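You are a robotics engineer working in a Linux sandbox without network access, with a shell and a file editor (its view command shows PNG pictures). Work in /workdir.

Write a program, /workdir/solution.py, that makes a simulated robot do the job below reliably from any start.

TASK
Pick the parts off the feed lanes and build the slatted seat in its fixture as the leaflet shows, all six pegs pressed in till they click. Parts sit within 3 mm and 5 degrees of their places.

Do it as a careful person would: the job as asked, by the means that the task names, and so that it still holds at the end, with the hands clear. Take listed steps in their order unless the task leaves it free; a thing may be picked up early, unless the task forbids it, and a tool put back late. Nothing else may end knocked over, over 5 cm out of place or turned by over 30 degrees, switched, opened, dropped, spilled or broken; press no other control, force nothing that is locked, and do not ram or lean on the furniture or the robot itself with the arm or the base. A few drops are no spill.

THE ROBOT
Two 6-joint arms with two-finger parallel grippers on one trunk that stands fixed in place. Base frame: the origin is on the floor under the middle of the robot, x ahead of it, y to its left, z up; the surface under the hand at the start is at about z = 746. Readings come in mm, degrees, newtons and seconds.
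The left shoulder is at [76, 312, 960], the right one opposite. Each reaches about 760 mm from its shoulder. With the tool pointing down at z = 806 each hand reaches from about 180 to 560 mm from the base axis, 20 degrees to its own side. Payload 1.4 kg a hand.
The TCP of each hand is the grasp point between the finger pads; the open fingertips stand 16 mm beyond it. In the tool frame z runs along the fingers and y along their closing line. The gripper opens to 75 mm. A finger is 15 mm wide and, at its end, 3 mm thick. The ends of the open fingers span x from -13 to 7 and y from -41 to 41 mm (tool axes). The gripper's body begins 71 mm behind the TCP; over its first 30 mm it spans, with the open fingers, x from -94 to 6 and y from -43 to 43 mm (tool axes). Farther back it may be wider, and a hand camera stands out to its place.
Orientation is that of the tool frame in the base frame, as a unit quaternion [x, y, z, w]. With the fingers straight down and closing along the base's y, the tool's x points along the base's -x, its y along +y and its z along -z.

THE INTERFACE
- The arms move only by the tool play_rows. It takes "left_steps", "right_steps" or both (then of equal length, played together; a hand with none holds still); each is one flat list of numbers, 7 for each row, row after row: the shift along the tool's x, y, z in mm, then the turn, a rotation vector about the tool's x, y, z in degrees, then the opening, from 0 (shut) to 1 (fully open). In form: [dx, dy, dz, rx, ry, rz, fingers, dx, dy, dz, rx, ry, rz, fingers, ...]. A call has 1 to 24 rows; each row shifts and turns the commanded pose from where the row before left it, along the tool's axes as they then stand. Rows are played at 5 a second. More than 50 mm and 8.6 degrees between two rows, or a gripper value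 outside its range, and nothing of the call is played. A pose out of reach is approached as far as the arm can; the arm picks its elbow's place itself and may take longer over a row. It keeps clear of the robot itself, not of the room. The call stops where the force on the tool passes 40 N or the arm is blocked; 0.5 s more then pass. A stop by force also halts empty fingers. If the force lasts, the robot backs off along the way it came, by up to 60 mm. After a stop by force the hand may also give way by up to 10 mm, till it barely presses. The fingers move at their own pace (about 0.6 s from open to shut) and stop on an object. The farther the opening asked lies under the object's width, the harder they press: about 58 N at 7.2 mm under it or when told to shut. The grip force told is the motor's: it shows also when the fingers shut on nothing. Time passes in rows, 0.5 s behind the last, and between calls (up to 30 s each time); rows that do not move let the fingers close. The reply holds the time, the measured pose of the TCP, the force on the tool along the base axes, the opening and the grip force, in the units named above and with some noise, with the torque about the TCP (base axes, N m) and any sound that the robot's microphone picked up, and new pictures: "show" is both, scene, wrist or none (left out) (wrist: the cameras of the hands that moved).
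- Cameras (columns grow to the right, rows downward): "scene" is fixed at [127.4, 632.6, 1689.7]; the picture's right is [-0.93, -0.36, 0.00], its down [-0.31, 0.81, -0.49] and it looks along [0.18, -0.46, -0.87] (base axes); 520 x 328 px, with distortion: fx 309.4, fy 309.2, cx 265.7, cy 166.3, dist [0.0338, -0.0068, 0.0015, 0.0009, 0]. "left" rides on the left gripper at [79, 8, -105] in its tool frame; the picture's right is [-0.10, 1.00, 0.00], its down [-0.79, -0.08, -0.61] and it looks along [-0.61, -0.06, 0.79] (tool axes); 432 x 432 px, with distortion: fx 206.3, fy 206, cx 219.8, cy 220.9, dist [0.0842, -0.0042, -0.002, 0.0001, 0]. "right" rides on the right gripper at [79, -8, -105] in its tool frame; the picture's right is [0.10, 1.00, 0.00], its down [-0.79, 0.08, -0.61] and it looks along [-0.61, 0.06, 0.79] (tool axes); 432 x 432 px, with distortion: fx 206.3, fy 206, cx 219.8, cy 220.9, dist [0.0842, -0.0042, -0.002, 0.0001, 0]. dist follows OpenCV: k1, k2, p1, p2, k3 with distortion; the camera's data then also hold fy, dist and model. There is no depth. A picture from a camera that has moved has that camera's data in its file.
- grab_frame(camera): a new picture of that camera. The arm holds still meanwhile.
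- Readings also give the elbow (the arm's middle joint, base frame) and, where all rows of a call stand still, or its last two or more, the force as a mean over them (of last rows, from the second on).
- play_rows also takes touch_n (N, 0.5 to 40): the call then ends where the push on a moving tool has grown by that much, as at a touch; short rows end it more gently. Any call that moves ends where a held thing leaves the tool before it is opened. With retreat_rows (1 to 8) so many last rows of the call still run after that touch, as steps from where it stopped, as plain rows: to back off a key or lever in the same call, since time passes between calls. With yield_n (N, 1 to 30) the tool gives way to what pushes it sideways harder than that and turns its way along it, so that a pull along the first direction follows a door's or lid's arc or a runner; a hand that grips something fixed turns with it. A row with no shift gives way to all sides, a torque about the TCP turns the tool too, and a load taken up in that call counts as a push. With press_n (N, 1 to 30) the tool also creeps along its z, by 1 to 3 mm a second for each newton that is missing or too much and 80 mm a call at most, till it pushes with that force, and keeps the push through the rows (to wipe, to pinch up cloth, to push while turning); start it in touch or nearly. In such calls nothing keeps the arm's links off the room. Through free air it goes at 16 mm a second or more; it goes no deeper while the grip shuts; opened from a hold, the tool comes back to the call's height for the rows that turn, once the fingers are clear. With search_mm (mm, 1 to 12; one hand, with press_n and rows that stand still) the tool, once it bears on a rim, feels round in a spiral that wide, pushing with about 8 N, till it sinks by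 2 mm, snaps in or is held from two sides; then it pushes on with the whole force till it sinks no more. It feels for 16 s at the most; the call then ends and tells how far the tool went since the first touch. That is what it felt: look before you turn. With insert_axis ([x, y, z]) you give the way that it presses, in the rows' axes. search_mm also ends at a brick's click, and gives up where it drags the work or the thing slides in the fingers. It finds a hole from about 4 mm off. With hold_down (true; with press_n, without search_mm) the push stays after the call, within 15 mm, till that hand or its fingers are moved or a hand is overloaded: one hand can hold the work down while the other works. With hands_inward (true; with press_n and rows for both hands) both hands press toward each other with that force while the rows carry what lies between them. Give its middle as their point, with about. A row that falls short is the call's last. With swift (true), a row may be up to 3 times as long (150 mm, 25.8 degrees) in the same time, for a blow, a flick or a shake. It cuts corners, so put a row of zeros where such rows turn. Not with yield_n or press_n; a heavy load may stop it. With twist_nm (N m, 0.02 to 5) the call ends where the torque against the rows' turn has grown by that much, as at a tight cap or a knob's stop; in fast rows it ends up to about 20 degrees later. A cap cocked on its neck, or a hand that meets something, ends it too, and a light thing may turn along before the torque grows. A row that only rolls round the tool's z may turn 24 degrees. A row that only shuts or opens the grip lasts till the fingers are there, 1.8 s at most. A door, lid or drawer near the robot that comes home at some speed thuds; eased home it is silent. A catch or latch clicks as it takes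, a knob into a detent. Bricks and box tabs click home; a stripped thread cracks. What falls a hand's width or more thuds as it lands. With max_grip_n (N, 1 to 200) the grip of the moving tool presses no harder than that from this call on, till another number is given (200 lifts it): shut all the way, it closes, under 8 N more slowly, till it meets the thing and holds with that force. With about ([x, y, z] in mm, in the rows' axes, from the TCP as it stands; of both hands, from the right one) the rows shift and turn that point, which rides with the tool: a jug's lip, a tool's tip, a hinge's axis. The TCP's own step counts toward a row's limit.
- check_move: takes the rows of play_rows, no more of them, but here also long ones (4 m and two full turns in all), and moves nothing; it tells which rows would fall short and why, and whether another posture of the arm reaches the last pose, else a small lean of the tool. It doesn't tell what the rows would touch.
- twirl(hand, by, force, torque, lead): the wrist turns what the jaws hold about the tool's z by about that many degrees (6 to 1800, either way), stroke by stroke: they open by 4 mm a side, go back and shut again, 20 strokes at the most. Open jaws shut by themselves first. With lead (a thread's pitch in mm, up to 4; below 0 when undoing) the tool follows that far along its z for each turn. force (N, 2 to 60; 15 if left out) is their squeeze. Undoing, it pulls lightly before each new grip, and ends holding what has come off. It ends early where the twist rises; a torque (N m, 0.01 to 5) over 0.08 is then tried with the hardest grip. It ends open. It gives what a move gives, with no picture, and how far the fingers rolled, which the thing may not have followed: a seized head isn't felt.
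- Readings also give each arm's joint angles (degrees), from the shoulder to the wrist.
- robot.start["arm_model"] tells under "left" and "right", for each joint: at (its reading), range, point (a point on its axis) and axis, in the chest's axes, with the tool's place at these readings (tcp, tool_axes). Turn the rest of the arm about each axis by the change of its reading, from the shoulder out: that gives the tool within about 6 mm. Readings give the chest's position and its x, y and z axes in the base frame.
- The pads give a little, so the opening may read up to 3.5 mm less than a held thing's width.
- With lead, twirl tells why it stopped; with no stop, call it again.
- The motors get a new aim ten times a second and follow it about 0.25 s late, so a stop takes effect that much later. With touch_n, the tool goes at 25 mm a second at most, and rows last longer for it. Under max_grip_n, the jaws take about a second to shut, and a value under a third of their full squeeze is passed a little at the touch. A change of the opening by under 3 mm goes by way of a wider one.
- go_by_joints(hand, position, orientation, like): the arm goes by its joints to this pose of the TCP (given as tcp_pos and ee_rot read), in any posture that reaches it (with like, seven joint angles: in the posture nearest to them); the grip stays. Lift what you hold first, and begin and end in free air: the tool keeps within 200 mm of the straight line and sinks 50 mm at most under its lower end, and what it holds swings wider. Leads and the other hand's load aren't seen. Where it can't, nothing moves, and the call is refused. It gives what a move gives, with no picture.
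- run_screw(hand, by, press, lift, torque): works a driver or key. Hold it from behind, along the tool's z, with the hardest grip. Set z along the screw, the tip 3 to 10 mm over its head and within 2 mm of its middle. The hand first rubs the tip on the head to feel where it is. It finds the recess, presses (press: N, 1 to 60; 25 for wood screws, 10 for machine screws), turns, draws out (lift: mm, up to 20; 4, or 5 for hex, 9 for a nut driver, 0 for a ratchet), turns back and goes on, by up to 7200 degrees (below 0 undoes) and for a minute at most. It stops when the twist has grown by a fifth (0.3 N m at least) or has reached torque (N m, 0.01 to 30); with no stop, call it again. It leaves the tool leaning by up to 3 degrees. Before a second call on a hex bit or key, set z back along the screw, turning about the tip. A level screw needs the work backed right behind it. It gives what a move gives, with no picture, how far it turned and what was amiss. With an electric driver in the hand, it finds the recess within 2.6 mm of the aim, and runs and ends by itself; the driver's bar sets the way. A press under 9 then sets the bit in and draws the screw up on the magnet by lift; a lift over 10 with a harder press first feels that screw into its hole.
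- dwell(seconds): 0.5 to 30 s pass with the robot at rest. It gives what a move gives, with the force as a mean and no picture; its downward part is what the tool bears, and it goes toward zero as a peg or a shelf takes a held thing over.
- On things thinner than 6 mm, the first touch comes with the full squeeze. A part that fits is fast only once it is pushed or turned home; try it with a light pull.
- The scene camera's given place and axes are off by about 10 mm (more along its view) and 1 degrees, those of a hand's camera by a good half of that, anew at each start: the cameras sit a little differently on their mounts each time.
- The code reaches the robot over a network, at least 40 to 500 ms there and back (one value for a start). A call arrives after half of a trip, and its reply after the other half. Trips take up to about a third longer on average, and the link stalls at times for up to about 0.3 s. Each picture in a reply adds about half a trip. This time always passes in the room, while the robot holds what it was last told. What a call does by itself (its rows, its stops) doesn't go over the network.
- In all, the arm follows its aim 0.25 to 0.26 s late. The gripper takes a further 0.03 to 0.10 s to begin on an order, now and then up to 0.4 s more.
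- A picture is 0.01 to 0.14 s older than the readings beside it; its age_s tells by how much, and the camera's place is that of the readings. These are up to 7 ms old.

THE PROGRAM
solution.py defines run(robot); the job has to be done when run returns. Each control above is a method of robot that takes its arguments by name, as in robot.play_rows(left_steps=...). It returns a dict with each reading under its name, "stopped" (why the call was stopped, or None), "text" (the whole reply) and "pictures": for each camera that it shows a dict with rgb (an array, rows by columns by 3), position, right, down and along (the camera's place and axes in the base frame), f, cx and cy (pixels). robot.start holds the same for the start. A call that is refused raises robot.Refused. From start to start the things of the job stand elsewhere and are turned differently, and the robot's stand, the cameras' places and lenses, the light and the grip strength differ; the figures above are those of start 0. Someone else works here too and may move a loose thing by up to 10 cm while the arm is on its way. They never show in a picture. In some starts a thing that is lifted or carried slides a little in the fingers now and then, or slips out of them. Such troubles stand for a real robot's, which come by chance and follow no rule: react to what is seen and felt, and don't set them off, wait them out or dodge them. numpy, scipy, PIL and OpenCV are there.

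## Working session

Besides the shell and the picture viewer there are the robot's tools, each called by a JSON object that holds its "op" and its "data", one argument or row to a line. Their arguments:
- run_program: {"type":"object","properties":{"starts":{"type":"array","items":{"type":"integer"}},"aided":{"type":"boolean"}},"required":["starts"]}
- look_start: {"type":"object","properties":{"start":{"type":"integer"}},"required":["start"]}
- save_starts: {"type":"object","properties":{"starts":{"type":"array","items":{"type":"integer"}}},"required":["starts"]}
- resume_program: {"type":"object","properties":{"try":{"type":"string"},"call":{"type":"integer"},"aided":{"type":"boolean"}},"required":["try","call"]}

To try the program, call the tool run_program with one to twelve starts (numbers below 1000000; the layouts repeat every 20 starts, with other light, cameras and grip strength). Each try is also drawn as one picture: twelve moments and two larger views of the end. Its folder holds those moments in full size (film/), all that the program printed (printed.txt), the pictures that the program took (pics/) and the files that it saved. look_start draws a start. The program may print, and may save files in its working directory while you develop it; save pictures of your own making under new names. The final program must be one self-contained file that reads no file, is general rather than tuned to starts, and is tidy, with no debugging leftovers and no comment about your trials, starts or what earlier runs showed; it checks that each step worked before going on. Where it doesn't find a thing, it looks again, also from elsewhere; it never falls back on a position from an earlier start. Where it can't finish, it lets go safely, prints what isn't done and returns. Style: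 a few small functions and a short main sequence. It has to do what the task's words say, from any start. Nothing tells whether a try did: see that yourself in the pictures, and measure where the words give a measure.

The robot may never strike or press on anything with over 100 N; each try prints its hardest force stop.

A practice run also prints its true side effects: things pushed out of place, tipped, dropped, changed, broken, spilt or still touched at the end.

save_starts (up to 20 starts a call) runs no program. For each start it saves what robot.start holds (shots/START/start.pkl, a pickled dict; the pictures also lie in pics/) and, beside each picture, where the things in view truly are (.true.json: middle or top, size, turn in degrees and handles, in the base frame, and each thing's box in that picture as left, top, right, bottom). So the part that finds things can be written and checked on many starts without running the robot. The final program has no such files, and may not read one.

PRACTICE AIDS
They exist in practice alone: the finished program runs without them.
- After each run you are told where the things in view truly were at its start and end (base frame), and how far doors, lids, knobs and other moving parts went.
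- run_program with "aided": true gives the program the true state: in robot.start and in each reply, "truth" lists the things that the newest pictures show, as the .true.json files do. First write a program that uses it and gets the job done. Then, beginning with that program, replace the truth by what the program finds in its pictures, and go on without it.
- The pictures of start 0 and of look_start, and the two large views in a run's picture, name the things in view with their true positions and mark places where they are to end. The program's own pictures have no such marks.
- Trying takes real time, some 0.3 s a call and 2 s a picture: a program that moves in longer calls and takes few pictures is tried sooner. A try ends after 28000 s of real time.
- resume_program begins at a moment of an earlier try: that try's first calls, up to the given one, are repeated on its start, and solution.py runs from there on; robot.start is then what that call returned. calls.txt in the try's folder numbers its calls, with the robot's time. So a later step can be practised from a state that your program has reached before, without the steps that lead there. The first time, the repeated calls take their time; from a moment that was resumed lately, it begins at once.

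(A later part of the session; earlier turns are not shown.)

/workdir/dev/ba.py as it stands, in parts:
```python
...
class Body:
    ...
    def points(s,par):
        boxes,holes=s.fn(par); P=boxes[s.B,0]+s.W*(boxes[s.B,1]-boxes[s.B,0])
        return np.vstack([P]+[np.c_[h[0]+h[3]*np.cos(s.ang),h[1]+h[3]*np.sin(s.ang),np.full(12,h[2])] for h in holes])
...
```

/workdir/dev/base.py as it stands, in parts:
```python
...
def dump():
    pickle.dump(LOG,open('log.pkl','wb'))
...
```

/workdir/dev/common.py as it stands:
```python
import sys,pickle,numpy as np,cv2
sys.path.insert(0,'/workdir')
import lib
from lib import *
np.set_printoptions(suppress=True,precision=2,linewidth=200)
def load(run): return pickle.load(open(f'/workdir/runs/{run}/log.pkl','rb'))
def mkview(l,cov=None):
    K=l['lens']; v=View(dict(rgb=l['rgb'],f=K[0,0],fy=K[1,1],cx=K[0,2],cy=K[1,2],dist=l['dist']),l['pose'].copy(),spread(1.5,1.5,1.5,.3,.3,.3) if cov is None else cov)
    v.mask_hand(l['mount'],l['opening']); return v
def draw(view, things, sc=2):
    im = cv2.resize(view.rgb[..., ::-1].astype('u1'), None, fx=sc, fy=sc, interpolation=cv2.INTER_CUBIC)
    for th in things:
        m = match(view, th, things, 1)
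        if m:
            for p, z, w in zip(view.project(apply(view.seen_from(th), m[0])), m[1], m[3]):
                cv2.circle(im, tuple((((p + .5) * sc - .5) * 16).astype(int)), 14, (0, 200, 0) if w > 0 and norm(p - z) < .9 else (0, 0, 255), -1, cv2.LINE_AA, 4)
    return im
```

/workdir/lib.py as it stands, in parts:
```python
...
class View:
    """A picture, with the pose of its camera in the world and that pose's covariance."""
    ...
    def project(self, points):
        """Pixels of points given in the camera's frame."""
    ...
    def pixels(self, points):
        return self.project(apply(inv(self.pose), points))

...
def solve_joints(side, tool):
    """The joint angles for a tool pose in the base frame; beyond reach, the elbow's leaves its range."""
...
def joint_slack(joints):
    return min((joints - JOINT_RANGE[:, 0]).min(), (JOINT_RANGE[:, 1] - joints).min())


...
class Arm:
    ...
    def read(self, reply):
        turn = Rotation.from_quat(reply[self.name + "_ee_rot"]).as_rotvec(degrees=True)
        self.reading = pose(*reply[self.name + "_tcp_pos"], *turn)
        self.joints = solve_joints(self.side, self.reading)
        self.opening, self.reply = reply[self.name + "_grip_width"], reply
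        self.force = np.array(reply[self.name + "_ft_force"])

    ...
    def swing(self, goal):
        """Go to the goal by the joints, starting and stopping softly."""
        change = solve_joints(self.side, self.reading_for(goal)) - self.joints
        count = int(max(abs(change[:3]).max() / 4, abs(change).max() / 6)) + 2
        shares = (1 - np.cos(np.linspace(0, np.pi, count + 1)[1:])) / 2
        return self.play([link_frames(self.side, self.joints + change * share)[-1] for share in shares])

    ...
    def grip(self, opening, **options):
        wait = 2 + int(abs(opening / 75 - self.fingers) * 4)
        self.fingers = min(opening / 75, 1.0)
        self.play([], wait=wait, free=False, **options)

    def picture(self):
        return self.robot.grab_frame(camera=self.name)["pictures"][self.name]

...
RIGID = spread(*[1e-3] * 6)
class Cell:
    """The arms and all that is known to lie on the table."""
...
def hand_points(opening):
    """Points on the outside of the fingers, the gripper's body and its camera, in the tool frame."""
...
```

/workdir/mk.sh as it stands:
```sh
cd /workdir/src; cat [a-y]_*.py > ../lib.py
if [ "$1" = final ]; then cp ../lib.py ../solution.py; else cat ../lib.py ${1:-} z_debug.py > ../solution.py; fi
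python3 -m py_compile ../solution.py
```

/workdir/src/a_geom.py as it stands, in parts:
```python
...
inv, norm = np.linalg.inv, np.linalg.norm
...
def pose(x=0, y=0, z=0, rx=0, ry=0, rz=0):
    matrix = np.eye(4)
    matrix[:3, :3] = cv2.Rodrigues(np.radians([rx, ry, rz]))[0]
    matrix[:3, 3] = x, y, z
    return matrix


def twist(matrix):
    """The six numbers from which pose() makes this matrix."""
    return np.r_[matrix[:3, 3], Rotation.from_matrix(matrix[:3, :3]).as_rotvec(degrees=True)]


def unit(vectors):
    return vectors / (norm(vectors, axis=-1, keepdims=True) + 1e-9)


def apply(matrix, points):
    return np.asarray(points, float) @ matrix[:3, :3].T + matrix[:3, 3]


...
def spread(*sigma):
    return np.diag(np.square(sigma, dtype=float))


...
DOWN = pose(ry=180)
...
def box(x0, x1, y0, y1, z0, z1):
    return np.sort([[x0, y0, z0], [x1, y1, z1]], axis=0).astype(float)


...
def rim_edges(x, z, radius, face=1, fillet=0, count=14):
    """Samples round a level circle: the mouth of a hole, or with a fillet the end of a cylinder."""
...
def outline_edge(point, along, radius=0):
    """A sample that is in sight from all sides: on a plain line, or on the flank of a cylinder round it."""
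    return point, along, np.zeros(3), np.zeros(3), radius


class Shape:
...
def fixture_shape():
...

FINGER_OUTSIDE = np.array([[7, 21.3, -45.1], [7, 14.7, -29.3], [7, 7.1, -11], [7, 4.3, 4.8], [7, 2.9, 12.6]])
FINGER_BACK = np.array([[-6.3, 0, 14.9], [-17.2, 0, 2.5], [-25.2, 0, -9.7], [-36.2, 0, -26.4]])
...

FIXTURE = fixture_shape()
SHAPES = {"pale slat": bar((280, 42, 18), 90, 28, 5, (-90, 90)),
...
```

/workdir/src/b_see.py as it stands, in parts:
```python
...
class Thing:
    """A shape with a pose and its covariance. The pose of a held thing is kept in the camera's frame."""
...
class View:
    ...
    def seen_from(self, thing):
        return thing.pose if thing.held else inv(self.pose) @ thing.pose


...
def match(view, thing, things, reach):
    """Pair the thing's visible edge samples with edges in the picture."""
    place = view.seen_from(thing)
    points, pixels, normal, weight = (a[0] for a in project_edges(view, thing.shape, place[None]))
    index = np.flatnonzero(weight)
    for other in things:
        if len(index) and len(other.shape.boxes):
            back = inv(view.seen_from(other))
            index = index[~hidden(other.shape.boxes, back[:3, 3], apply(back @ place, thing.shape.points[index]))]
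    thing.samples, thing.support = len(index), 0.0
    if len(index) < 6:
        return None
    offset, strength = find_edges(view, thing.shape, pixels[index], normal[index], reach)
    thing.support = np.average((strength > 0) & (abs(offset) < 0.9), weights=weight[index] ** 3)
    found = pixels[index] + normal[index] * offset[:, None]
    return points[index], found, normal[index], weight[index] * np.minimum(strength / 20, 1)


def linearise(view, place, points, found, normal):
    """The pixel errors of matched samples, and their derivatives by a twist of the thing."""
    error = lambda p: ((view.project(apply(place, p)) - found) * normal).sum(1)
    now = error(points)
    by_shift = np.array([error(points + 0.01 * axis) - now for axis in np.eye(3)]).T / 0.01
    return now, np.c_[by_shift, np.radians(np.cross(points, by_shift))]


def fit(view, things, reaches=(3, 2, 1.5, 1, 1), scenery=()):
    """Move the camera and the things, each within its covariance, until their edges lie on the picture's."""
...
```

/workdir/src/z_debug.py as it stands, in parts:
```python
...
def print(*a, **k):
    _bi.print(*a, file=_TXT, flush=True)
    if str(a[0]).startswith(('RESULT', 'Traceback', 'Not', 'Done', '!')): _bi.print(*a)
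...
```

```bash
cd /workdir && for r in 009_start1 009_start2 009_start0; do echo == $r; grep -v "^  look" runs/$r/trace.txt | grep -B9 "retry" | cut -c1-100; grep "call" runs/$r/trace.txt | cut -c1-200; done; grep -h "^relaxed" runs/009*/trace.txt | cut -c9-48 | paste - - -;  grep -h "^ease\|^at grasp\|^in hand" runs/009*/trace.txt | cut -c1-50 | paste - - - 
```

```text
== 009_start1
hover [-3.07 -3.72 21.07  3.51  0.4   0.07]
hover [-2.35 -2.97 19.45  3.77 -0.15  0.09]
down [-0.8  -4.76 10.11  4.22  0.06 -0.32] [-1.3  0.2  5.1]
slid [ 0.69 -0.61  7.77  3.35 -0.48 -0.22] [ 1.7  2.  -2.4]
down [ 0.74 -0.34  7.55  1.72  0.01 -0.2 ] [ 0.4 -3.2  2.5]
slid [11.76 -1.    6.27  2.24 -0.79 -0.23] [-0.3  0.1 -0.8]
level [13.1  -0.45  4.87 -0.54 -2.19 -0.06] [-0.4  2.7  8.8]
wiggled [12.81 -0.5   5.01 -0.39 -2.26 -0.04] [-2.2 -2.1  8.3]
relaxed [13.52 -0.61  5.09 -0.3  -2.21 -0.12] [-0.8 -2.1 -1.2]
! retry
--
hover [ 3.25  3.01 20.58  7.01 -2.04  0.08]
hover [ 3.27  3.03 20.7   6.99 -2.1   0.1 ]
down [ 3.85  5.4   9.68  7.52 -1.51 -0.16] [-4.1  2.2  3.4]
slid [-0.39  7.36 10.45  7.8  -2.06 -0.72] [-0.1 -2.6 -0.8]
down [-0.26  8.19  8.18  7.9  -1.19 -0.44] [-2.4  0.   4.1]
slid [-0.24  4.31  7.81  8.58 -1.01 -0.55] [ 1.9 -0.8 -1.3]
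level [ 0.33  1.92  6.04  0.99  0.97 -0.41] [-4.8  2.8  7.2]
wiggled [ 0.39  2.21  6.43  0.46  0.88 -0.34] [ 0.1 -1.9  9.1]
relaxed [ 0.28  2.6   6.58  0.65  0.91 -0.41] [-2.   1.2 -0.6]
! retry
--
hover [-2.81 -3.63 20.61 -7.25  2.2   0.03]
hover [-2.77 -3.58 20.62 -7.23  2.23  0.03]
down [-0.69 -1.71  6.59 -6.69  1.2   0.25] [-2.  -2.  -0.6]
slid [ 0.33 -1.37  7.04 -7.24  2.32  1.2 ] [-2.5  0.4 -2.1]
down [-0.01 -0.12  3.68 -6.52  0.32  0.61] [4.  2.4 1.8]
slid [-0.24  6.78  8.37 -7.29  0.15  1.04] [ 0.2 -0.9 -1.2]
level [-0.69  5.26  5.25  1.34  0.07  0.46] [2.5 1.3 8.2]
wiggled [-0.68  5.05  5.13  1.81  0.06  0.45] [-0.6 -2.4  7.5]
relaxed [-0.55  4.97  5.98  1.83  0.1   0.43] [-0.5  0.5 -1.3]
! retry
== 009_start2
hover [-3.96 -2.99 21.53 -6.76  2.07  0.1 ]
hover [-2.4  -2.97 19.1  -6.95  1.8   0.11]
down [ 0.08 -3.73  7.57 -7.39  1.52 -0.2 ] [-3.2 -3.7  0.8]
slid [ 0.41 -3.78  7.86 -6.79  2.68 -0.26] [-1.5 -3.7  0.3]
down [ 0.   -4.08  4.26 -7.16  1.1  -0.31] [-1.2  1.5  6.2]
slid [-0.43 -1.55  3.26 -8.06  0.88 -1.05] [ 2.4 -0.1 -1.6]
level [ 0.5  -1.48  1.99 -1.06 -0.43 -0.61] [-4.1 -4.2  6.8]
wiggled [ 0.9  -1.59  2.06 -0.12 -0.52 -0.6 ] [-0.6  1.3  8.8]
relaxed [ 1.52 -2.    3.95 -0.24 -0.76 -0.81] [-1.5 -3.2 -0.4]
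! retry
--
hover [ 1.7  -2.81 20.99 -7.03 -1.9   0.1 ]
hover [ 1.1  -1.5  17.42 -6.58 -1.81 -0.03]
down [ 4.43 -3.99 12.67 -7.48 -2.59  0.13] [-0.2  1.8  1.4]
slid [-2.44 -2.99 13.93 -7.84 -3.1   0.27] [ 1.1  1.6 -2. ]
down [-1.1  -4.76  7.82 -7.68 -0.59  0.04] [-2.6 -1.4  1.1]
slid [-0.63  1.89  7.92 -8.39 -0.57  0.18] [ 0.9  0.6 -2.2]
level [ 7.54  0.59  3.9  -0.37 -1.71  0.13] [-3.2 -3.1  4.9]
wiggled [ 7.57  0.03  3.8   0.   -1.65  0.19] [0.2 3.2 4.9]
relaxed [ 8.61 -0.69  5.14  0.02 -1.8  -0.07] [ 1.3  1.  -1.6]
! retry
  [call 496 t=597.4] right hand out of reach, approached as far as the arm can: row 6 (row 6: the arm would meet the robot's body; short by 3.0 mm and 0.0 degrees)
== 009_start0
hover [ 3.94  1.38 30.72  6.81 -0.95 -0.41]
hover [ 1.92  4.   29.84  7.2   0.22  0.11]
down [ 2.35  3.42 16.11  7.24 -0.05  0.16] [ 0.  -1.5  2.8]
slid [-0.4  -7.62 11.93  7.34  0.13  0.12] [ 1.6  0.3 -1.3]
down [ 0.46 -8.21 11.86 -0.27  1.66 -0.03] [-3.3  2.7  2. ]
slid [-4.28 -7.63 10.11  0.5  -0.22 -0.43] [ 0.5 -2.2 -1.1]
level [-0.52 -7.06  9.18 -0.8  -0.03 -0.4 ] [-4.7  2.7  8.2]
wiggled [-0.54 -6.98  9.21 -0.95  0.06 -0.36] [-0.3 -1.1 10.7]
relaxed [-0.47 -6.98  9.47 -0.29 -0.03 -0.41] [-2.1  0.4  0.7]
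! retry
  [call 450 t=527.8] right hand out of reach, approached as far as the arm can: row 8 (row 8: the arm would meet the robot's body; short by 3.0 mm and 0.0 degrees)
[ 0.13 -0.39 -0.16 -0.45  0.17  0.01] [-	[ 0.04  0.02 -0.57  0.16  0.03  0.08] [ 	[-0.15  0.27 -1.15 -0.25  0.44 -0.08] [-
[-0.01  0.68 -1.34  0.41  1.05  0.34] [-	[ 0.25  0.3   0.04 -0.03  0.08  0.07] [ 	[-0.83  0.87  0.55  0.6   0.31  0.15] [ 
[ 0.02 -0.32  0.24 -0.15  0.44  0.07] [-	[ 0.81 -0.08  0.95 -0.18 -0.58 -0.32] [ 	[-0.47 -6.98  9.47 -0.29 -0.03 -0.41] [-
[ 0.62 -0.13 -0.24  0.52 -0.22  0.09] [-	[13.52 -0.61  5.09 -0.3  -2.21 -0.12] [-	[ 0.19 -0.37  0.04 -0.18 -0.05  0.02] [ 
[-0.15 -0.3  -0.07  0.08 -0.11  0.07] [ 	[ 0.28  0.38 -0.74  0.26  0.23 -0.06] [-	[ 0.11  0.13 -0.21 -0.09  0.18  0.08] [ 
[ 0.28  2.6   6.58  0.65  0.91 -0.41] [-	[ 0.34  0.85  1.08  0.33 -0.61  0.15] [-	[-0.55  4.97  5.98  1.83  0.1   0.43] [-
[-0.69  0.71  0.55  0.38  0.56  0.  ] [-	[ 0.27 -0.26  0.28  0.08  0.33  0.02] [-	[ 0.34  0.36  0.49 -0.2  -0.01  0.06] [0
[-0.45 -0.03  0.13 -0.16  0.04 -0.09] [-	[ 0.32 -0.22 -0.38 -0.54  0.08  0.01] [ 	[ 1.52 -2.    3.95 -0.24 -0.76 -0.81] [-
[ 8.61 -0.69  5.14  0.02 -1.8  -0.07] [ 	[ 0.2  -0.13  1.62 -0.1  -0.25  0.02] [ 	[-0.42  0.6  -0.17 -0.   -0.05  0.11] [ 
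[ 0.3   0.03 -0.57  0.5   0.53 -0.  ] [-	[ 0.37  0.88  0.36  0.11 -0.47  0.24] [ 	[-0.75  0.7   0.59  0.89  0.63  0.02] [ 
[ 0.59 -0.61 -0.04 -0.1   1.01 -0.07] [-	[ 0.11  0.03  1.19 -0.98  0.07 -0.01] [ 	[-0.47  0.27 -0.17  0.55  0.18  0.02] [ 
ease [ 0.    5.84  0.04  6.   -0.   -0.  ] -1.0103	at grasp [-2.85  1.19 -1.54  0.13 -0.38 -0.03]	in hand [ 2.08 -0.24  1.08 -1.85  0.65  0.01]
ease [ 0.   -5.84  0.04 -6.   -0.    0.  ] -4.3087	at grasp [-1.41  1.55  0.36 -0.22 -0.32 -0.01]	in hand [ 1.13  0.3   1.1   0.54  0.07 -0.08]
ease [ 0.    2.84  0.04  6.   -0.   -0.  ] -0.6570	at grasp [-2.58  4.13 -2.78 -0.38 -0.23 -0.05]	in hand [ 2.16 -0.45  0.61 -2.38  0.12  0.08]
ease [0. 0. 0. 0. 0. 0.] 5.0	at grasp [-0.15 -0.75  0.49 -0.15  0.06  0.26]	in hand [-0.03  0.1  -0.62  0.85 -0.16 -0.27]
ease [ 0.    5.84  0.04  6.   -0.   -0.  ] 1.63755	at grasp [-0.18  0.8  -0.58 -0.47 -0.03 -0.01]	in hand [-0.41 -0.39  1.37 -1.53  0.08  0.26]
ease [0. 0. 0. 0. 0. 0.] 5.0	at grasp [ 0.02 -0.28  0.84 -0.01  0.2   0.4 ]	in hand [-0.05  0.04 -0.9   0.2  -0.03 -0.37]
ease [ 0.    2.84  0.04  6.   -0.   -0.  ] 4.38664	at grasp [-0.4  -0.64 -0.76  0.04 -0.23  0.23]	in hand [-0.07 -0.3   0.87 -0.19  0.36 -0.2 ]
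ease [0. 0. 0. 0. 0. 0.] 5.0	at grasp [ 1.72 -0.71  1.77 -0.29 -0.06  0.33]	in hand [-1.66 -0.14 -2.31  0.    0.16 -0.29]
ease [0. 0. 0. 0. 0. 0.] 5.0	at grasp [ 1.54 -0.68  0.92  0.07 -0.04  0.39]	in hand [-1.82  0.05 -1.12  1.31  0.15 -0.23]
ease [ 0.    3.84  0.04  6.   -0.   -0.  ] -1.2840	at grasp [-2.39  2.89 -3.86 -0.55 -0.25 -0.21]	in hand [ 1.42  0.17  1.37 -1.44  0.99  0.46]
ease [0. 0. 0. 0. 0. 0.] 5.0	at grasp [-0.05  0.01  0.87  0.07 -0.06  0.01]	in hand [ 0.15  0.5  -1.92  0.31  0.15  0.08]
ease [ 0.    3.84  0.04  6.   -0.   -0.  ] -1.0412	at grasp [-2.93  3.07 -3.57 -0.49 -0.39 -0.11]	in hand [ 2.45 -0.1   1.73 -1.3  -0.35  0.04]
ease [0. 0. 0. 0. 0. 0.] 5.0	at grasp [ 1.08  0.21  1.03 -0.11  0.08  0.04]	in hand [-1.05  0.21 -1.46  0.25 -0.29  0.01]
ease [ 0.    4.84  0.04  6.   -0.   -0.  ] 1.71187	at grasp [-1.38  1.46 -0.05 -0.43 -0.02 -0.11]	in hand [ 0.88 -0.72 -0.15 -3.58  0.43  0.78]
ease [0. 0. 0. 0. 0. 0.] 5.0	at grasp [ 0.29 -0.62 -0.14  0.03 -0.02  0.08]	in hand [-0.26  0.15  0.08  0.01  0.04 -0.04]
ease [0. 0. 0. 0. 0. 0.] 5.0	at grasp [ 0.28 -0.06  1.23 -0.29  0.03  0.12]	in hand [-0.17  0.1  -1.45  0.45 -0.17 -0.03]
ease [0. 0. 0. 0. 0. 0.] 5.0	at grasp [ 0.17 -0.47 -0.72  0.41  0.28  0.15]	in hand [-0.52  0.03 -0.41  0.09 -0.13 -0.19]
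ease [0. 0. 0. 0. 0. 0.] 5.0	at grasp [ 0.13 -0.24 -0.   -0.01 -0.11 -0.09]	in hand [-0.33  0.21 -0.37  1.01  0.09  0.02]
ease [ 0.    2.84  0.04  6.   -0.   -0.  ] -1.9144	at grasp [-3.18  3.94 -3.22 -0.55 -0.53 -0.05]	in hand [ 2.23  0.02  0.26 -1.62 -0.16  0.51]
ease [0. 0. 0. 0. 0. 0.] 5.0	at grasp [ 1.47 -1.62  1.18  0.46  0.09 -0.04]	in hand [-0.68  0.51 -1.91  0.48 -0.46  0.17]
ease [ 0.    2.84  0.04  6.   -0.   -0.  ] -1.2284	at grasp [-1.71  3.86 -2.4  -0.57  0.06 -0.08]	in hand [ 0.65 -0.28  0.46 -2.01 -0.29  0.2 ]
ease [0. 0. 0. 0. 0. 0.] 5.0	at grasp [ 0.52 -0.27  0.1  -0.05 -0.31 -0.11]	in hand [-0.65  0.23 -1.26  0.61  1.34 -0.05]
ease [ 0.    5.84  0.04  6.   -0.   -0.  ] 1.52579	at grasp [-0.2   1.45 -0.44 -0.3   0.04  0.09]	in hand [-0.03 -0.49  0.84 -2.   -0.03  0.19]
ease [0. 0. 0. 0. 0. 0.] 5.0	at grasp [ 2.36 -1.24  1.87  0.21  0.47  0.46]	in hand [-2.34  0.01 -2.09 -0.11 -0.5  -0.2 ]
ease [0. 0. 0. 0. 0. 0.] 5.0	at grasp [ 0.34  0.48  1.73 -0.02  0.05  0.31]	in hand [ 0.49 -0.09 -1.49  0.82  0.04 -0.08]
ease [0. 0. 0. 0. 0. 0.] 5.0	at grasp [ 1.52  0.33  2.98 -0.19  0.26  0.51]	in hand [-1.33  0.04 -3.82  0.2   0.06 -0.21]
ease [0. 0. 0. 0. 0. 0.] 5.0	at grasp [ 1.45 -0.79  1.06  0.01 -0.01 -0.12]	in hand [-2.54  0.07 -1.57  1.29 -0.09 -0.19]
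```

```bash
cd /workdir && python3 - <<'EOF'
import json,glob,numpy as np
print(open(glob.glob('shots/1/pics/*scene*.true.json')[0]).read()[-900:])
for s in range(20):
    P=set(); L=None; X0=None
    for f in glob.glob(f'shots/{s}/pics/*.true.json'):
        d=json.load(open(f)); d=d if isinstance(d,list) else d.get('things',d)
        for t in d:
            n=t.get('name') or t.get('what'); m=t.get('middle')
            if 'peg' in n: P.add(tuple(round(v) for v in m))
            if 'leaflet' in n: L=(m,t.get('turn') or t.get('turned'))
            if 'slat' in n: X0=m[0]
    print(s,X0,len(P),[(int(p[0]-X0),p[1]-50)+((p[2],) if p[2]!=762 else ()) for p in sorted(P,key=lambda p:p[1])],L and (L[0][0]-X0,L[0][1]-50,L[1]))
EOF
```

```text
: 0, "foot_top_z": [740.0, 785.0], "box": [275, 99, 279, 109]}, {"name": "brown peg", "centre": [592.0, -143.0, 762.0], "size": [18.0, 18.0, 45.0], "yaw": 34.0, "tilt": 0, "foot_top_z": [740.0, 785.0], "box": [335, 180, 341, 189]}, {"name": "brown peg", "centre": [648.0, 6.0, 762.0], "size": [18.0, 18.0, 45.0], "yaw": -39.0, "tilt": 0, "foot_top_z": [740.0, 785.0], "box": [320, 142, 326, 151]}, {"name": "brown peg", "centre": [581.0, 251.0, 762.0], "size": [18.0, 18.0, 45.0], "yaw": 68.0, "tilt": 0, "foot_top_z": [740.0, 785.0], "box": [267, 105, 271, 115]}, {"name": "brown peg", "centre": [547.0, -12.0, 762.0], "size": [18.0, 18.0, 45.0], "yaw": 31.0, "tilt": 0, "foot_top_z": [740.0, 785.0], "box": [301, 159, 306, 168]}, {"name": "brown peg", "centre": [547.0, 68.0, 762.0], "size": [18.0, 18.0, 45.0], "yaw": -145.0, "tilt": 0, "foot_top_z": [740.0, 785.0], "box": [288, 143, 292, 153]}]}Traceback (most recent call last):
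  File "<stdin>", line 11, in <module>
TypeError: 'NoneType' object is not subscriptable
```

View /workdir/runs/009_start2/film.png

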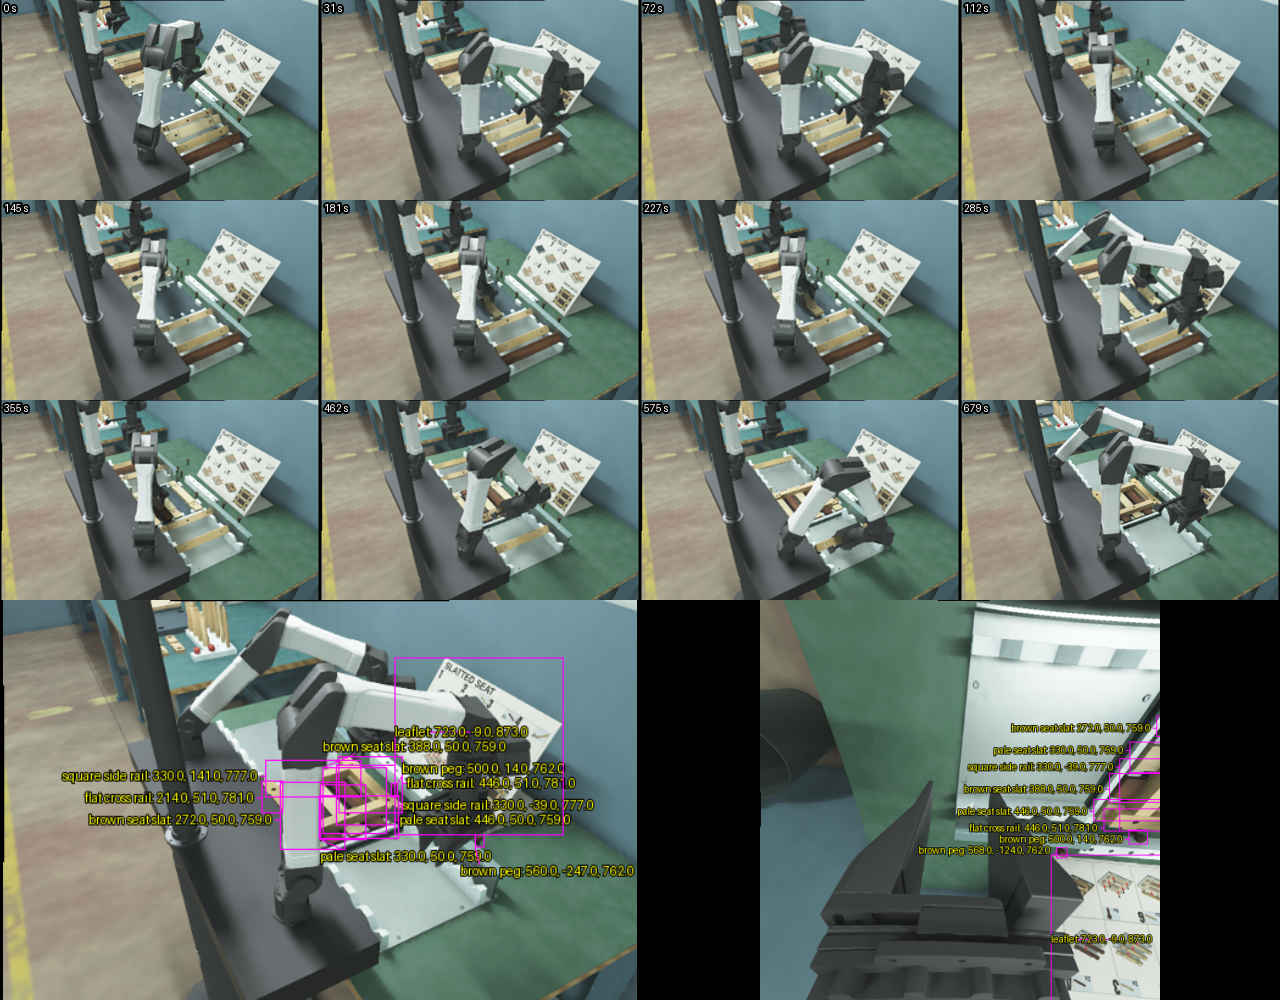

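```bash
cd /workdir && cat > dev/pegs_truth.py <<'EOF'
import json,glob,numpy as np
def layout(s):
    P={}; L=None; X0=None
    for f in glob.glob(f'/workdir/shots/{s}/pics/*.true.json'):
        d=json.load(open(f)); d=d if isinstance(d,list) else [v for v in d.values() if isinstance(v,list)][-1]
        for t in d:
            n=t['name']; m=t['centre']
            if 'peg' in n: P[tuple(round(v) for v in m)]=t
            if 'leaflet' in n: L=t
            if 'slat' in n: X0=m[0]
    return X0,P,L
if __name__=='__main__':
  for s in range(20):
    X0,P,L=layout(s)
    print(s,X0,len(P),[(int(p[0]-X0),p[1]-50)+((p[2],P[p]['tilt']) if p[2]!=762 else ()) for p in sorted(P,key=lambda p:p[1])],L and (L['centre'][0]-X0,L['centre'][1]-50,L['yaw']))
  print(L)
EOF
python3 dev/pegs_truth.py; python3 - <<'EOF'
import sys; sys.path.insert(0,'dev')
from common import *
from pegs_truth import layout
out=[]
for run,s in (('009_start1',1),('009_start2',2),('009_start0',0)):
    X0,P,_=layout(s)
    for l in load(run):
        v=mkview(l)
        for p in P:
            w=np.array([p[0]-X0,p[1]-50,12.5]); c=apply(inv(v.pose),w); px=v.project(c)
            if c[2]>30 and 25<px[0]<407 and 25<px[1]<400 and v.clear[int(px[1]),int(px[0])]>0:
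                d=unit(w-v.pose[:3,3]); out.append((norm(c)/np.hypot(d[0],d[1]),run,l['n'],p,px,l['rgb'],c[2]))
out.sort(key=lambda o:o[0]); ims=[];seen={}
for o in out:
    k=(o[1],o[3]); seen[k]=seen.get(k,0)+1
    if seen[k]>3 and seen[k]%6: continue
    x,y=o[4].astype(int); im=cv2.copyMakeBorder(o[5],40,40,40,40,0)[y:y+80,x:x+80,::-1]; ims.append(cv2.resize(im,None,fx=4,fy=4,interpolation=cv2.INTER_CUBIC)); print(o[1:4],round(o[6]))
    if len(ims)==12: break
cv2.imwrite('v/a.png',np.vstack([np.hstack(ims[k:k+4]) for k in (0,4,8)]))
EOF
```

```text
0 330.0 6 [(225, -229), (265, -223), (212, -188), (171, 126), (239, 234), (212, 325)] (394.0, 0.0, -90.0)
1 380.0 6 [(212, -193), (167, -62), (268, -44), (167, 18), (201, 201), (244, 212)] None
2 330.0 6 [(230, -297), (238, -174), (170, -36), (209, 181), (218, 241), (320, 286)] (393.0, -59.0, -91.0)
3 330.0 6 [(270, -78), (267, -10), (161, 47), (169, 135), (236, 177), (241, 220)] (394.0, 0.0, -90.0)
4 330.0 5 [(167, -55), (167, 19), (168, 58), (343, 148), (278, 321)] None
5 330.0 6 [(204, -168), (191, -19), (262, 151), (218, 159), (201, 233), (245, 275)] None
6 330.0 6 [(226, -265), (179, -59), (163, 27), (269, 29), (160, 77), (266, 185)] None
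7 430.0 5 [(246, -241), (173, -59), (268, -57), (266, 135), (244, 289)] None
8 330.0 6 [(215, -241), (251, -183), (206, -170), (249, -78), (151, 52, 756, 75), (193, 249)] None
9 430.0 6 [(252, -210), (215, -207), (169, -123), (161, -70), (184, 41), (168, 133)] None
10 330.0 6 [(212, -278), (258, -174), (194, 40), (166, 107), (181, 147), (221, 180)] None
11 430.0 6 [(301, -235), (228, -207), (238, -140, 766, 1), (185, -52), (164, 18), (245, 330)] None
12 430.0 6 [(248, -185), (267, -108), (162, -14), (188, 38), (158, 89), (236, 244)] None
13 380.0 6 [(234, -227), (268, -144), (158, -128, 753, 65), (173, -47), (230, 233), (276, 311)] None
14 430.0 6 [(209, -285), (167, -119), (163, -48), (177, 41), (250, 132), (245, 291)] None
15 430.0 5 [(231, -293), (241, -184), (193, -44), (253, 72), (193, 131)] None
16 330.0 5 [(197, -59, 766, 6), (254, -25), (158, -5), (273, 14), (213, 204)] None
17 330.0 6 [(215, -269), (226, -161), (243, -87, 766, 5), (243, 180), (267, 230), (212, 298)] (394.0, 0.0, -90.0)
18 330.0 4 [(224, -305), (293, -288), (219, -222), (259, -153)] (394.0, 0.0, -90.0)
19 430.0 6 [(228, -211), (262, -155), (159, -29), (161, 13), (161, 67), (194, 181)] None
None
('009_start1', 63, (547, 68, 762)) 156
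('009_start1', 105, (547, 68, 762)) 152
('009_start1', 64, (547, 68, 762)) 156
('009_start1', 106, (547, 68, 762)) 151
('009_start1', 94, (547, 68, 762)) 169
('009_start2', 103, (500, 14, 762)) 194
('009_start2', 101, (500, 14, 762)) 193
('009_start2', 104, (500, 14, 762)) 194
('009_start1', 101, (547, 68, 762)) 171
('009_start2', 99, (500, 14, 762)) 201
('009_start1', 100, (547, 68, 762)) 178
('009_start1', 63, (648, 6, 762)) 187
```

View /workdir/v/a.png

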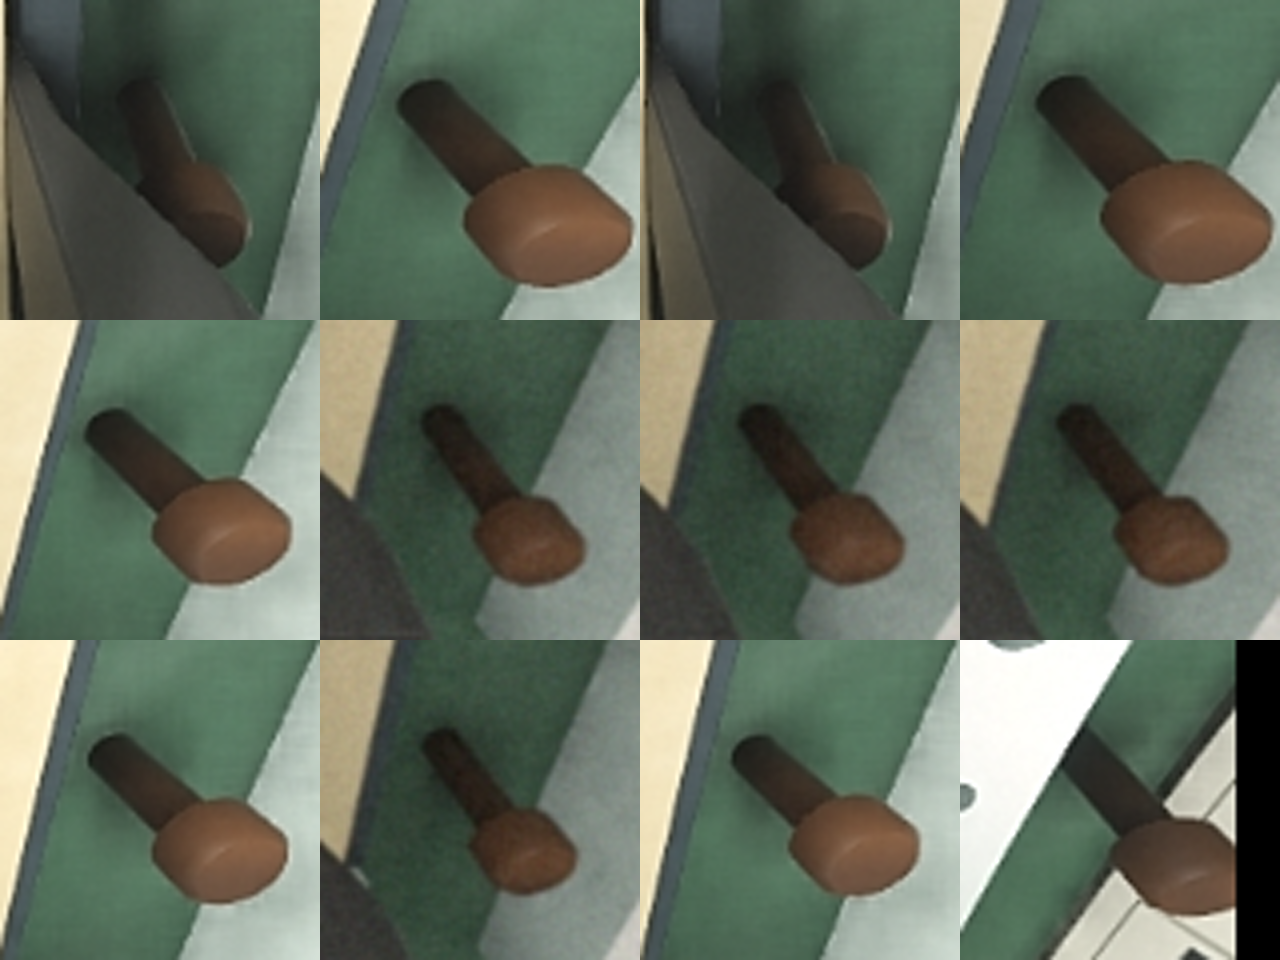

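```bash
cd /workdir && python3 - <<'EOF'
s=open('src/a_geom.py').read()
s=s.replace('''FINGER_OUTSIDE =''','''def peg_shape(length=45, head=10, head_radius=9, radius=5):
    """A peg along z, with its tip at the origin."""
    boxes, edges = [], rim_edges(0, 0, radius, -1, 0.7, 12)
    for low, high, r in ((0, length - head, radius), (length - head, length, head_radius)):
        boxes += [box(-r * np.cos(a), r * np.cos(a), -r * np.sin(a), r * np.sin(a), low, high) for a in (0.3, 0.79, 1.27)]
        edges += [outline_edge([0, 0, z], [0, 0, way], r) for z in np.arange(low + 1.5, high - 1, 1.5) for way in (-1, 1)]
    for z, face in ((length - head, -1), (length, 1)):
        edges += rim_edges(0, z, head_radius, face, 0.7, 28)
    return Shape(boxes, edges)


FINGER_OUTSIDE =''',1)
s=s.replace("FIXTURE = fixture_shape()","FIXTURE, PEG = fixture_shape(), peg_shape()")
open('src/a_geom.py','w').write(s)
s=open('src/b_see.py').read()
s=s.replace('''    index = np.flatnonzero(weight)
''','''    index, lifted = np.flatnonzero(weight), points + thing.shape.fillet[:, None] * (thing.shape.one + thing.shape.two)
''')
s=s.replace("apply(back @ place, thing.shape.points[index])","apply(back @ place, lifted[index])")
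open('src/b_see.py','w').write(s)
EOF
cat > src/x_probe.txt <<'EOF'
def run(robot):
    cell = Cell(robot)
    r, l = cell.arms
    l.swing(pose(300, 230, 1010) @ pose(rz=90) @ DOWN)
    r.swing(pose(330, -60, 900) @ DOWN)
    out = []
    for lg, rg in (((330, 130, 930, -20), 0), ((330, 130, 930, -20), -85), ((330, 130, 930, -20), 60)):
        l.swing(pose(*lg[:3], rx=lg[3]) @ pose(rz=90) @ DOWN)
        r.swing(pose(330, -20, 880) @ pose(rz=rg) @ DOWN)
        r.grip(30)
        out.append((l.picture(), l.reading, r.reading, r.opening))
    _pk.dump(out, open('hand.pkl', 'wb'))
EOF
sed -i 's/(330, 130, 930, -20)/(330, 140, 900, -25)/g' src/x_probe.txt; sh mk.sh x_probe.txt
python3 - <<'EOF'
import sys; sys.path.insert(0,'dev')
from common import *
from pegs_truth import layout
print(joint_slack(solve_joints(1,pose(330,140,900,rx=-25)@pose(rz=90)@DOWN)))
cases=[]
for run,s,ns,p in (('009_start1',1,(105,106,94,101,100),(167,18)),('009_start2',2,(103,101,104,99),(170,-36))):
    L=load(run); cases+=[(L[n-1],p) for n in ns]
for head in (8,9,10,11):
  for rad in (4.5,4.75,5,5.25):
    S=peg_shape(45,head,9,rad); e=[];z=[]
    for l,p in cases:
        v=mkview(l,RIGID); t=Thing('peg',S,pose(*p,-10),spread(2,2,2,.1,.1,.1)); fit(v,[t]); m=match(v,t,[t],1); err,_=linearise(v,v.seen_from(t),*m[:3]); e+=list(np.minimum(err[m[3]>0]**2,.5)); z.append(t.pose[:3,3]-[*p,-10])
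    print(head,rad,round(np.mean(e)**.5,3),np.mean(z,0))
EOF
```

```text
16.506496172258366
8 4.5 0.477 [-0.3   0.65 -0.49]
8 4.75 0.416 [-0.02  0.32 -0.69]
8 5 0.457 [ 0.39 -0.11 -0.99]
8 5.25 0.557 [ 0.56 -0.2  -1.05]
9 4.5 0.462 [-0.6   1.01 -1.02]
9 4.75 0.413 [-0.32  0.71 -1.28]
9 5 0.457 [ 0.09  0.28 -1.62]
9 5.25 0.557 [ 0.21  0.2  -1.69]
10 4.5 0.425 [-0.28  0.65 -0.88]
10 4.75 0.361 [-0.08  0.42 -1.09]
10 5 0.414 [ 0.21  0.12 -1.39]
10 5.25 0.525 [ 0.31  0.03 -1.5 ]
11 4.5 0.428 [ 0.32  0.01 -0.93]
11 4.75 0.352 [ 0.47 -0.19 -1.1 ]
11 5 0.389 [ 0.75 -0.5  -1.39]
11 5.25 0.499 [ 0.88 -0.59 -1.51]
```

{"op": "run_program", "data": {
  "starts": [0],
  "aided": true
}}

```text
start 0: the program ran to its end; ended at 27 s after 15 calls; force stops 0; side effects: none; picture: runs/010_start0/film.png
truly, at the start (base frame, mm): pale seat slat middle [330.0, 528.0, 791.0], turned 0.0 degrees; brown seat slat middle [330.0, 393.0, 791.0], turned 0.0 degrees; pale seat slat middle [330.0, -209.0, 791.0], turned 0.0 degrees; brown seat slat middle [330.0, -344.0, 791.0], turned 0.0 degrees; pale seat slat middle [330.0, 258.0, 791.0], turned 0.0 degrees; square side rail middle [330.0, 317.0, 789.0], turned 0.0 degrees; square side rail middle [330.0, -150.0, 789.0], turned 0.0 degrees; flat cross rail middle [330.0, 457.0, 788.0], turned 0.0 degrees; flat cross rail middle [330.0, -280.0, 788.0], turned 0.0 degrees; brown peg middle [501.0, 176.0, 762.0], turned 150.0 degrees; brown peg middle [569.0, 284.0, 762.0], turned 46.0 degrees; brown peg middle [542.0, 375.0, 762.0], turned 168.0 degrees; brown peg middle [595.0, -173.0, 762.0], turned -25.0 degrees; brown peg middle [542.0, -138.0, 762.0], turned 94.0 degrees; brown peg middle [555.0,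 -179.0, 762.0], turned -107.0 degrees; leaflet middle [724.0, 50.0, 873.0], turned -90.0 degrees
truly, at the end (base frame, mm): pale seat slat middle [330.0, 528.0, 791.0], turned 0.0 degrees; brown seat slat middle [330.0, 393.0, 791.0], turned 0.0 degrees; pale seat slat middle [330.0, -209.0, 791.0], turned 0.0 degrees; brown seat slat middle [330.0, -344.0, 791.0], turned 0.0 degrees; pale seat slat middle [330.0, 258.0, 791.0], turned 0.0 degrees; square side rail middle [330.0, 317.0, 789.0], turned 0.0 degrees; square side rail middle [330.0, -150.0, 789.0], turned 0.0 degrees; flat cross rail middle [330.0, 457.0, 788.0], turned 0.0 degrees; flat cross rail middle [330.0, -280.0, 788.0], turned 0.0 degrees; brown peg middle [501.0, 176.0, 762.0], turned 150.0 degrees; brown peg middle [569.0, 284.0, 762.0], turned 46.0 degrees; brown peg middle [542.0, 375.0, 762.0], turned 168.0 degrees; brown peg middle [595.0, -173.0, 762.0], turned -25.0 degrees; brown peg middle [542.0, -138.0, 762.0], turned 94.0 degrees; leaflet middle [724.0, 50.0, 873.0], turned -90.0 degrees
```

```bash
cd /workdir && cat runs/010_start0/trace.txt; cat > dev/handpic.py <<'EOF'
from common import *
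out=pickle.load(open('/workdir/runs/010_start0/hand.pkl','rb')); ims=[]
for pic,lr,rr,op in out:
    cam=np.eye(4); cam[:3,:3]=np.array([pic['right'],pic['down'],pic['along']]).T; cam[:3,3]=pic['position']
    v=View(pic,cam,RIGID); im=cv2.resize(pic['rgb'][...,::-1],None,fx=2,fy=2,interpolation=cv2.INTER_CUBIC)
    im=(255*(im/255.)**.6).astype('u1')
    for p in v.pixels(apply(rr,hand_points(op))): cv2.circle(im,tuple((p*2).astype(int)),2,(0,0,255),-1)
    for p in v.pixels(apply(rr,[[79,-8,-105]])): cv2.circle(im,tuple((p*2).astype(int)),4,(0,255,0),-1)
    ims.append(im[:640,120:760]); print(twist(inv(rr)@cam))
cv2.imwrite('/workdir/v/a.png',np.vstack([np.hstack(ims[:2]),np.hstack([ims[2],ims[2]*0])]))
EOF
cd dev; python3 handpic.py
```

```text
  [call 8 t=17.0] right hand out of reach, approached as far as the arm can: row 18 (row 18: joint 6 at its end (1 is at the shoulder); short by 0.0 mm and 4.0 degrees)
[   4.72  129.87 -147.38  -11.3    -3.07    4.71]
[ 128.52   22.37 -145.25  -11.36    4.57  -71.7 ]
[-113.21   76.45 -141.47   -8.48   -8.05   64.3 ]
```

View /workdir/v/a.png

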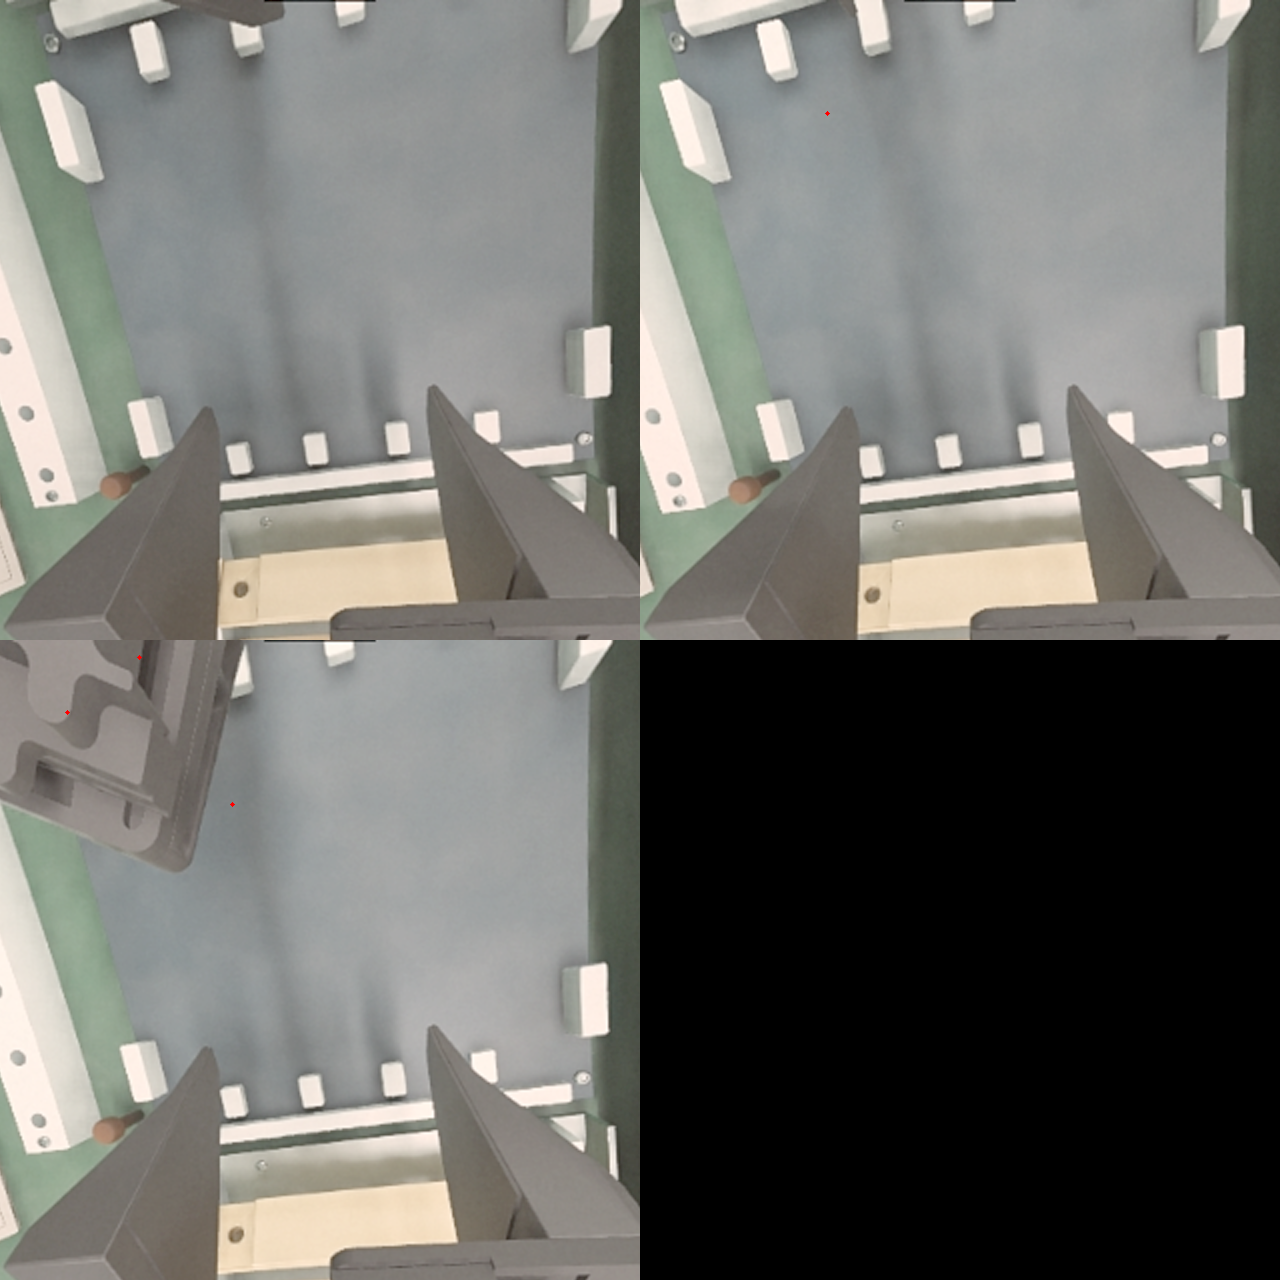

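```bash
cd /workdir && cat > src/x_probe.txt <<'EOF'
def run(robot):
    cell = Cell(robot)
    r, l = cell.arms
    l.swing(pose(320, 150, 930, rx=-40) @ pose(rz=-90) @ DOWN)
    out = []
    for rg in (0, -80, 50):
        r.swing(pose(320, -20, 830) @ pose(rz=rg) @ DOWN)
        r.grip(30)
        out.append((l.picture(), l.reading, r.reading, r.opening))
    _pk.dump(out, open('hand.pkl', 'wb'))
EOF
sh mk.sh x_probe.txt; python3 -c "
from lib import *
T=pose(320, 150, 930, rx=-40) @ pose(rz=-90) @ DOWN
print(T.round(2), solve_joints(1,T), apply(T,[79,0,-105]), T[:3,:3]@[-.61,0,.79])"
```

```text
[[-0.0e+00  1.0e+00  0.0e+00  3.2e+02]
 [ 7.7e-01  0.0e+00 -6.4e-01  1.5e+02]
 [-6.4e-01 -0.0e+00 -7.7e-01  9.3e+02]
 [ 0.0e+00  0.0e+00  0.0e+00  1.0e+00]] [ 16.43237329  -2.01404162 121.01630847  47.64470705  51.9366413
 -68.94310157] [320.         278.01021002 959.65444536] [ 3.73517274e-17 -9.75089322e-01 -2.13074668e-01]
```

{"op": "run_program", "data": {
  "starts": [0],
  "aided": true
}}

```text
start 0: the program ran to its end; ended at 21 s after 11 calls; force stops 0; side effects: none; picture: runs/011_start0/film.png
truly, at the start (base frame, mm): pale seat slat middle [330.0, 528.0, 791.0], turned 0.0 degrees; brown seat slat middle [330.0, 393.0, 791.0], turned 0.0 degrees; pale seat slat middle [330.0, -209.0, 791.0], turned 0.0 degrees; brown seat slat middle [330.0, -344.0, 791.0], turned 0.0 degrees; pale seat slat middle [330.0, 258.0, 791.0], turned 0.0 degrees; square side rail middle [330.0, 317.0, 789.0], turned 0.0 degrees; square side rail middle [330.0, -150.0, 789.0], turned 0.0 degrees; flat cross rail middle [330.0, 457.0, 788.0], turned 0.0 degrees; flat cross rail middle [330.0, -280.0, 788.0], turned 0.0 degrees; brown peg middle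 [501.0, 176.0, 762.0], turned 150.0 degrees; brown peg middle [569.0, 284.0, 762.0], turned 46.0 degrees; brown peg middle [542.0, 375.0, 762.0], turned 168.0 degrees; brown peg middle [595.0, -173.0, 762.0], turned -25.0 degrees; brown peg middle [542.0, -138.0, 762.0], turned 94.0 degrees; brown peg middle [555.0, -179.0, 762.0], turned -107.0 degrees; leaflet middle [724.0, 50.0, 873.0], turned -90.0 degrees
truly, at the end (base frame, mm): pale seat slat middle [330.0, 528.0, 791.0], turned 0.0 degrees; brown seat slat middle [330.0, 393.0, 791.0], turned 0.0 degrees; pale seat slat middle [330.0, -209.0, 791.0], turned 0.0 degrees; brown seat slat middle [330.0, -344.0, 791.0], turned 0.0 degrees; pale seat slat middle [330.0, 258.0, 791.0], turned 0.0 degrees; square side rail middle [330.0, 317.0, 789.0], turned 0.0 degrees; square side rail middle [330.0, -150.0, 789.0], turned 0.0 degrees; flat cross rail middle [330.0, 457.0, 788.0], turned 0.0 degrees; flat cross rail middle [330.0, -280.0, 788.0], turned 0.0 degrees; brown peg middle [501.0, 176.0, 762.0], turned 150.0 degrees; brown peg middle [569.0, 284.0, 762.0], turned 46.0 degrees; brown peg middle [542.0, 375.0, 762.0], turned 168.0 degrees; brown peg middle [595.0, -173.0, 762.0], turned -25.0 degrees; brown peg middle [542.0, -138.0, 762.0], turned 94.0 degrees; brown peg middle [555.0, -179.0, 762.0], turned -107.0 degrees; leaflet middle [724.0, 50.0, 873.0], turned -90.0 degrees
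```

```bash
cd /workdir/dev && sed -i 's/010_start0/011_start0/; s/im\[:640,120:760\]/im[:640,112:752]/' handpic.py && python3 handpic.py
```

```text
[  -6.38  297.89 -121.14    0.44  111.53 -134.45]
[ 281.4    83.12 -123.65  -56.42  -71.76   91.15]
[-236.49  191.07 -119.02  -38.58   85.97 -100.16]
```

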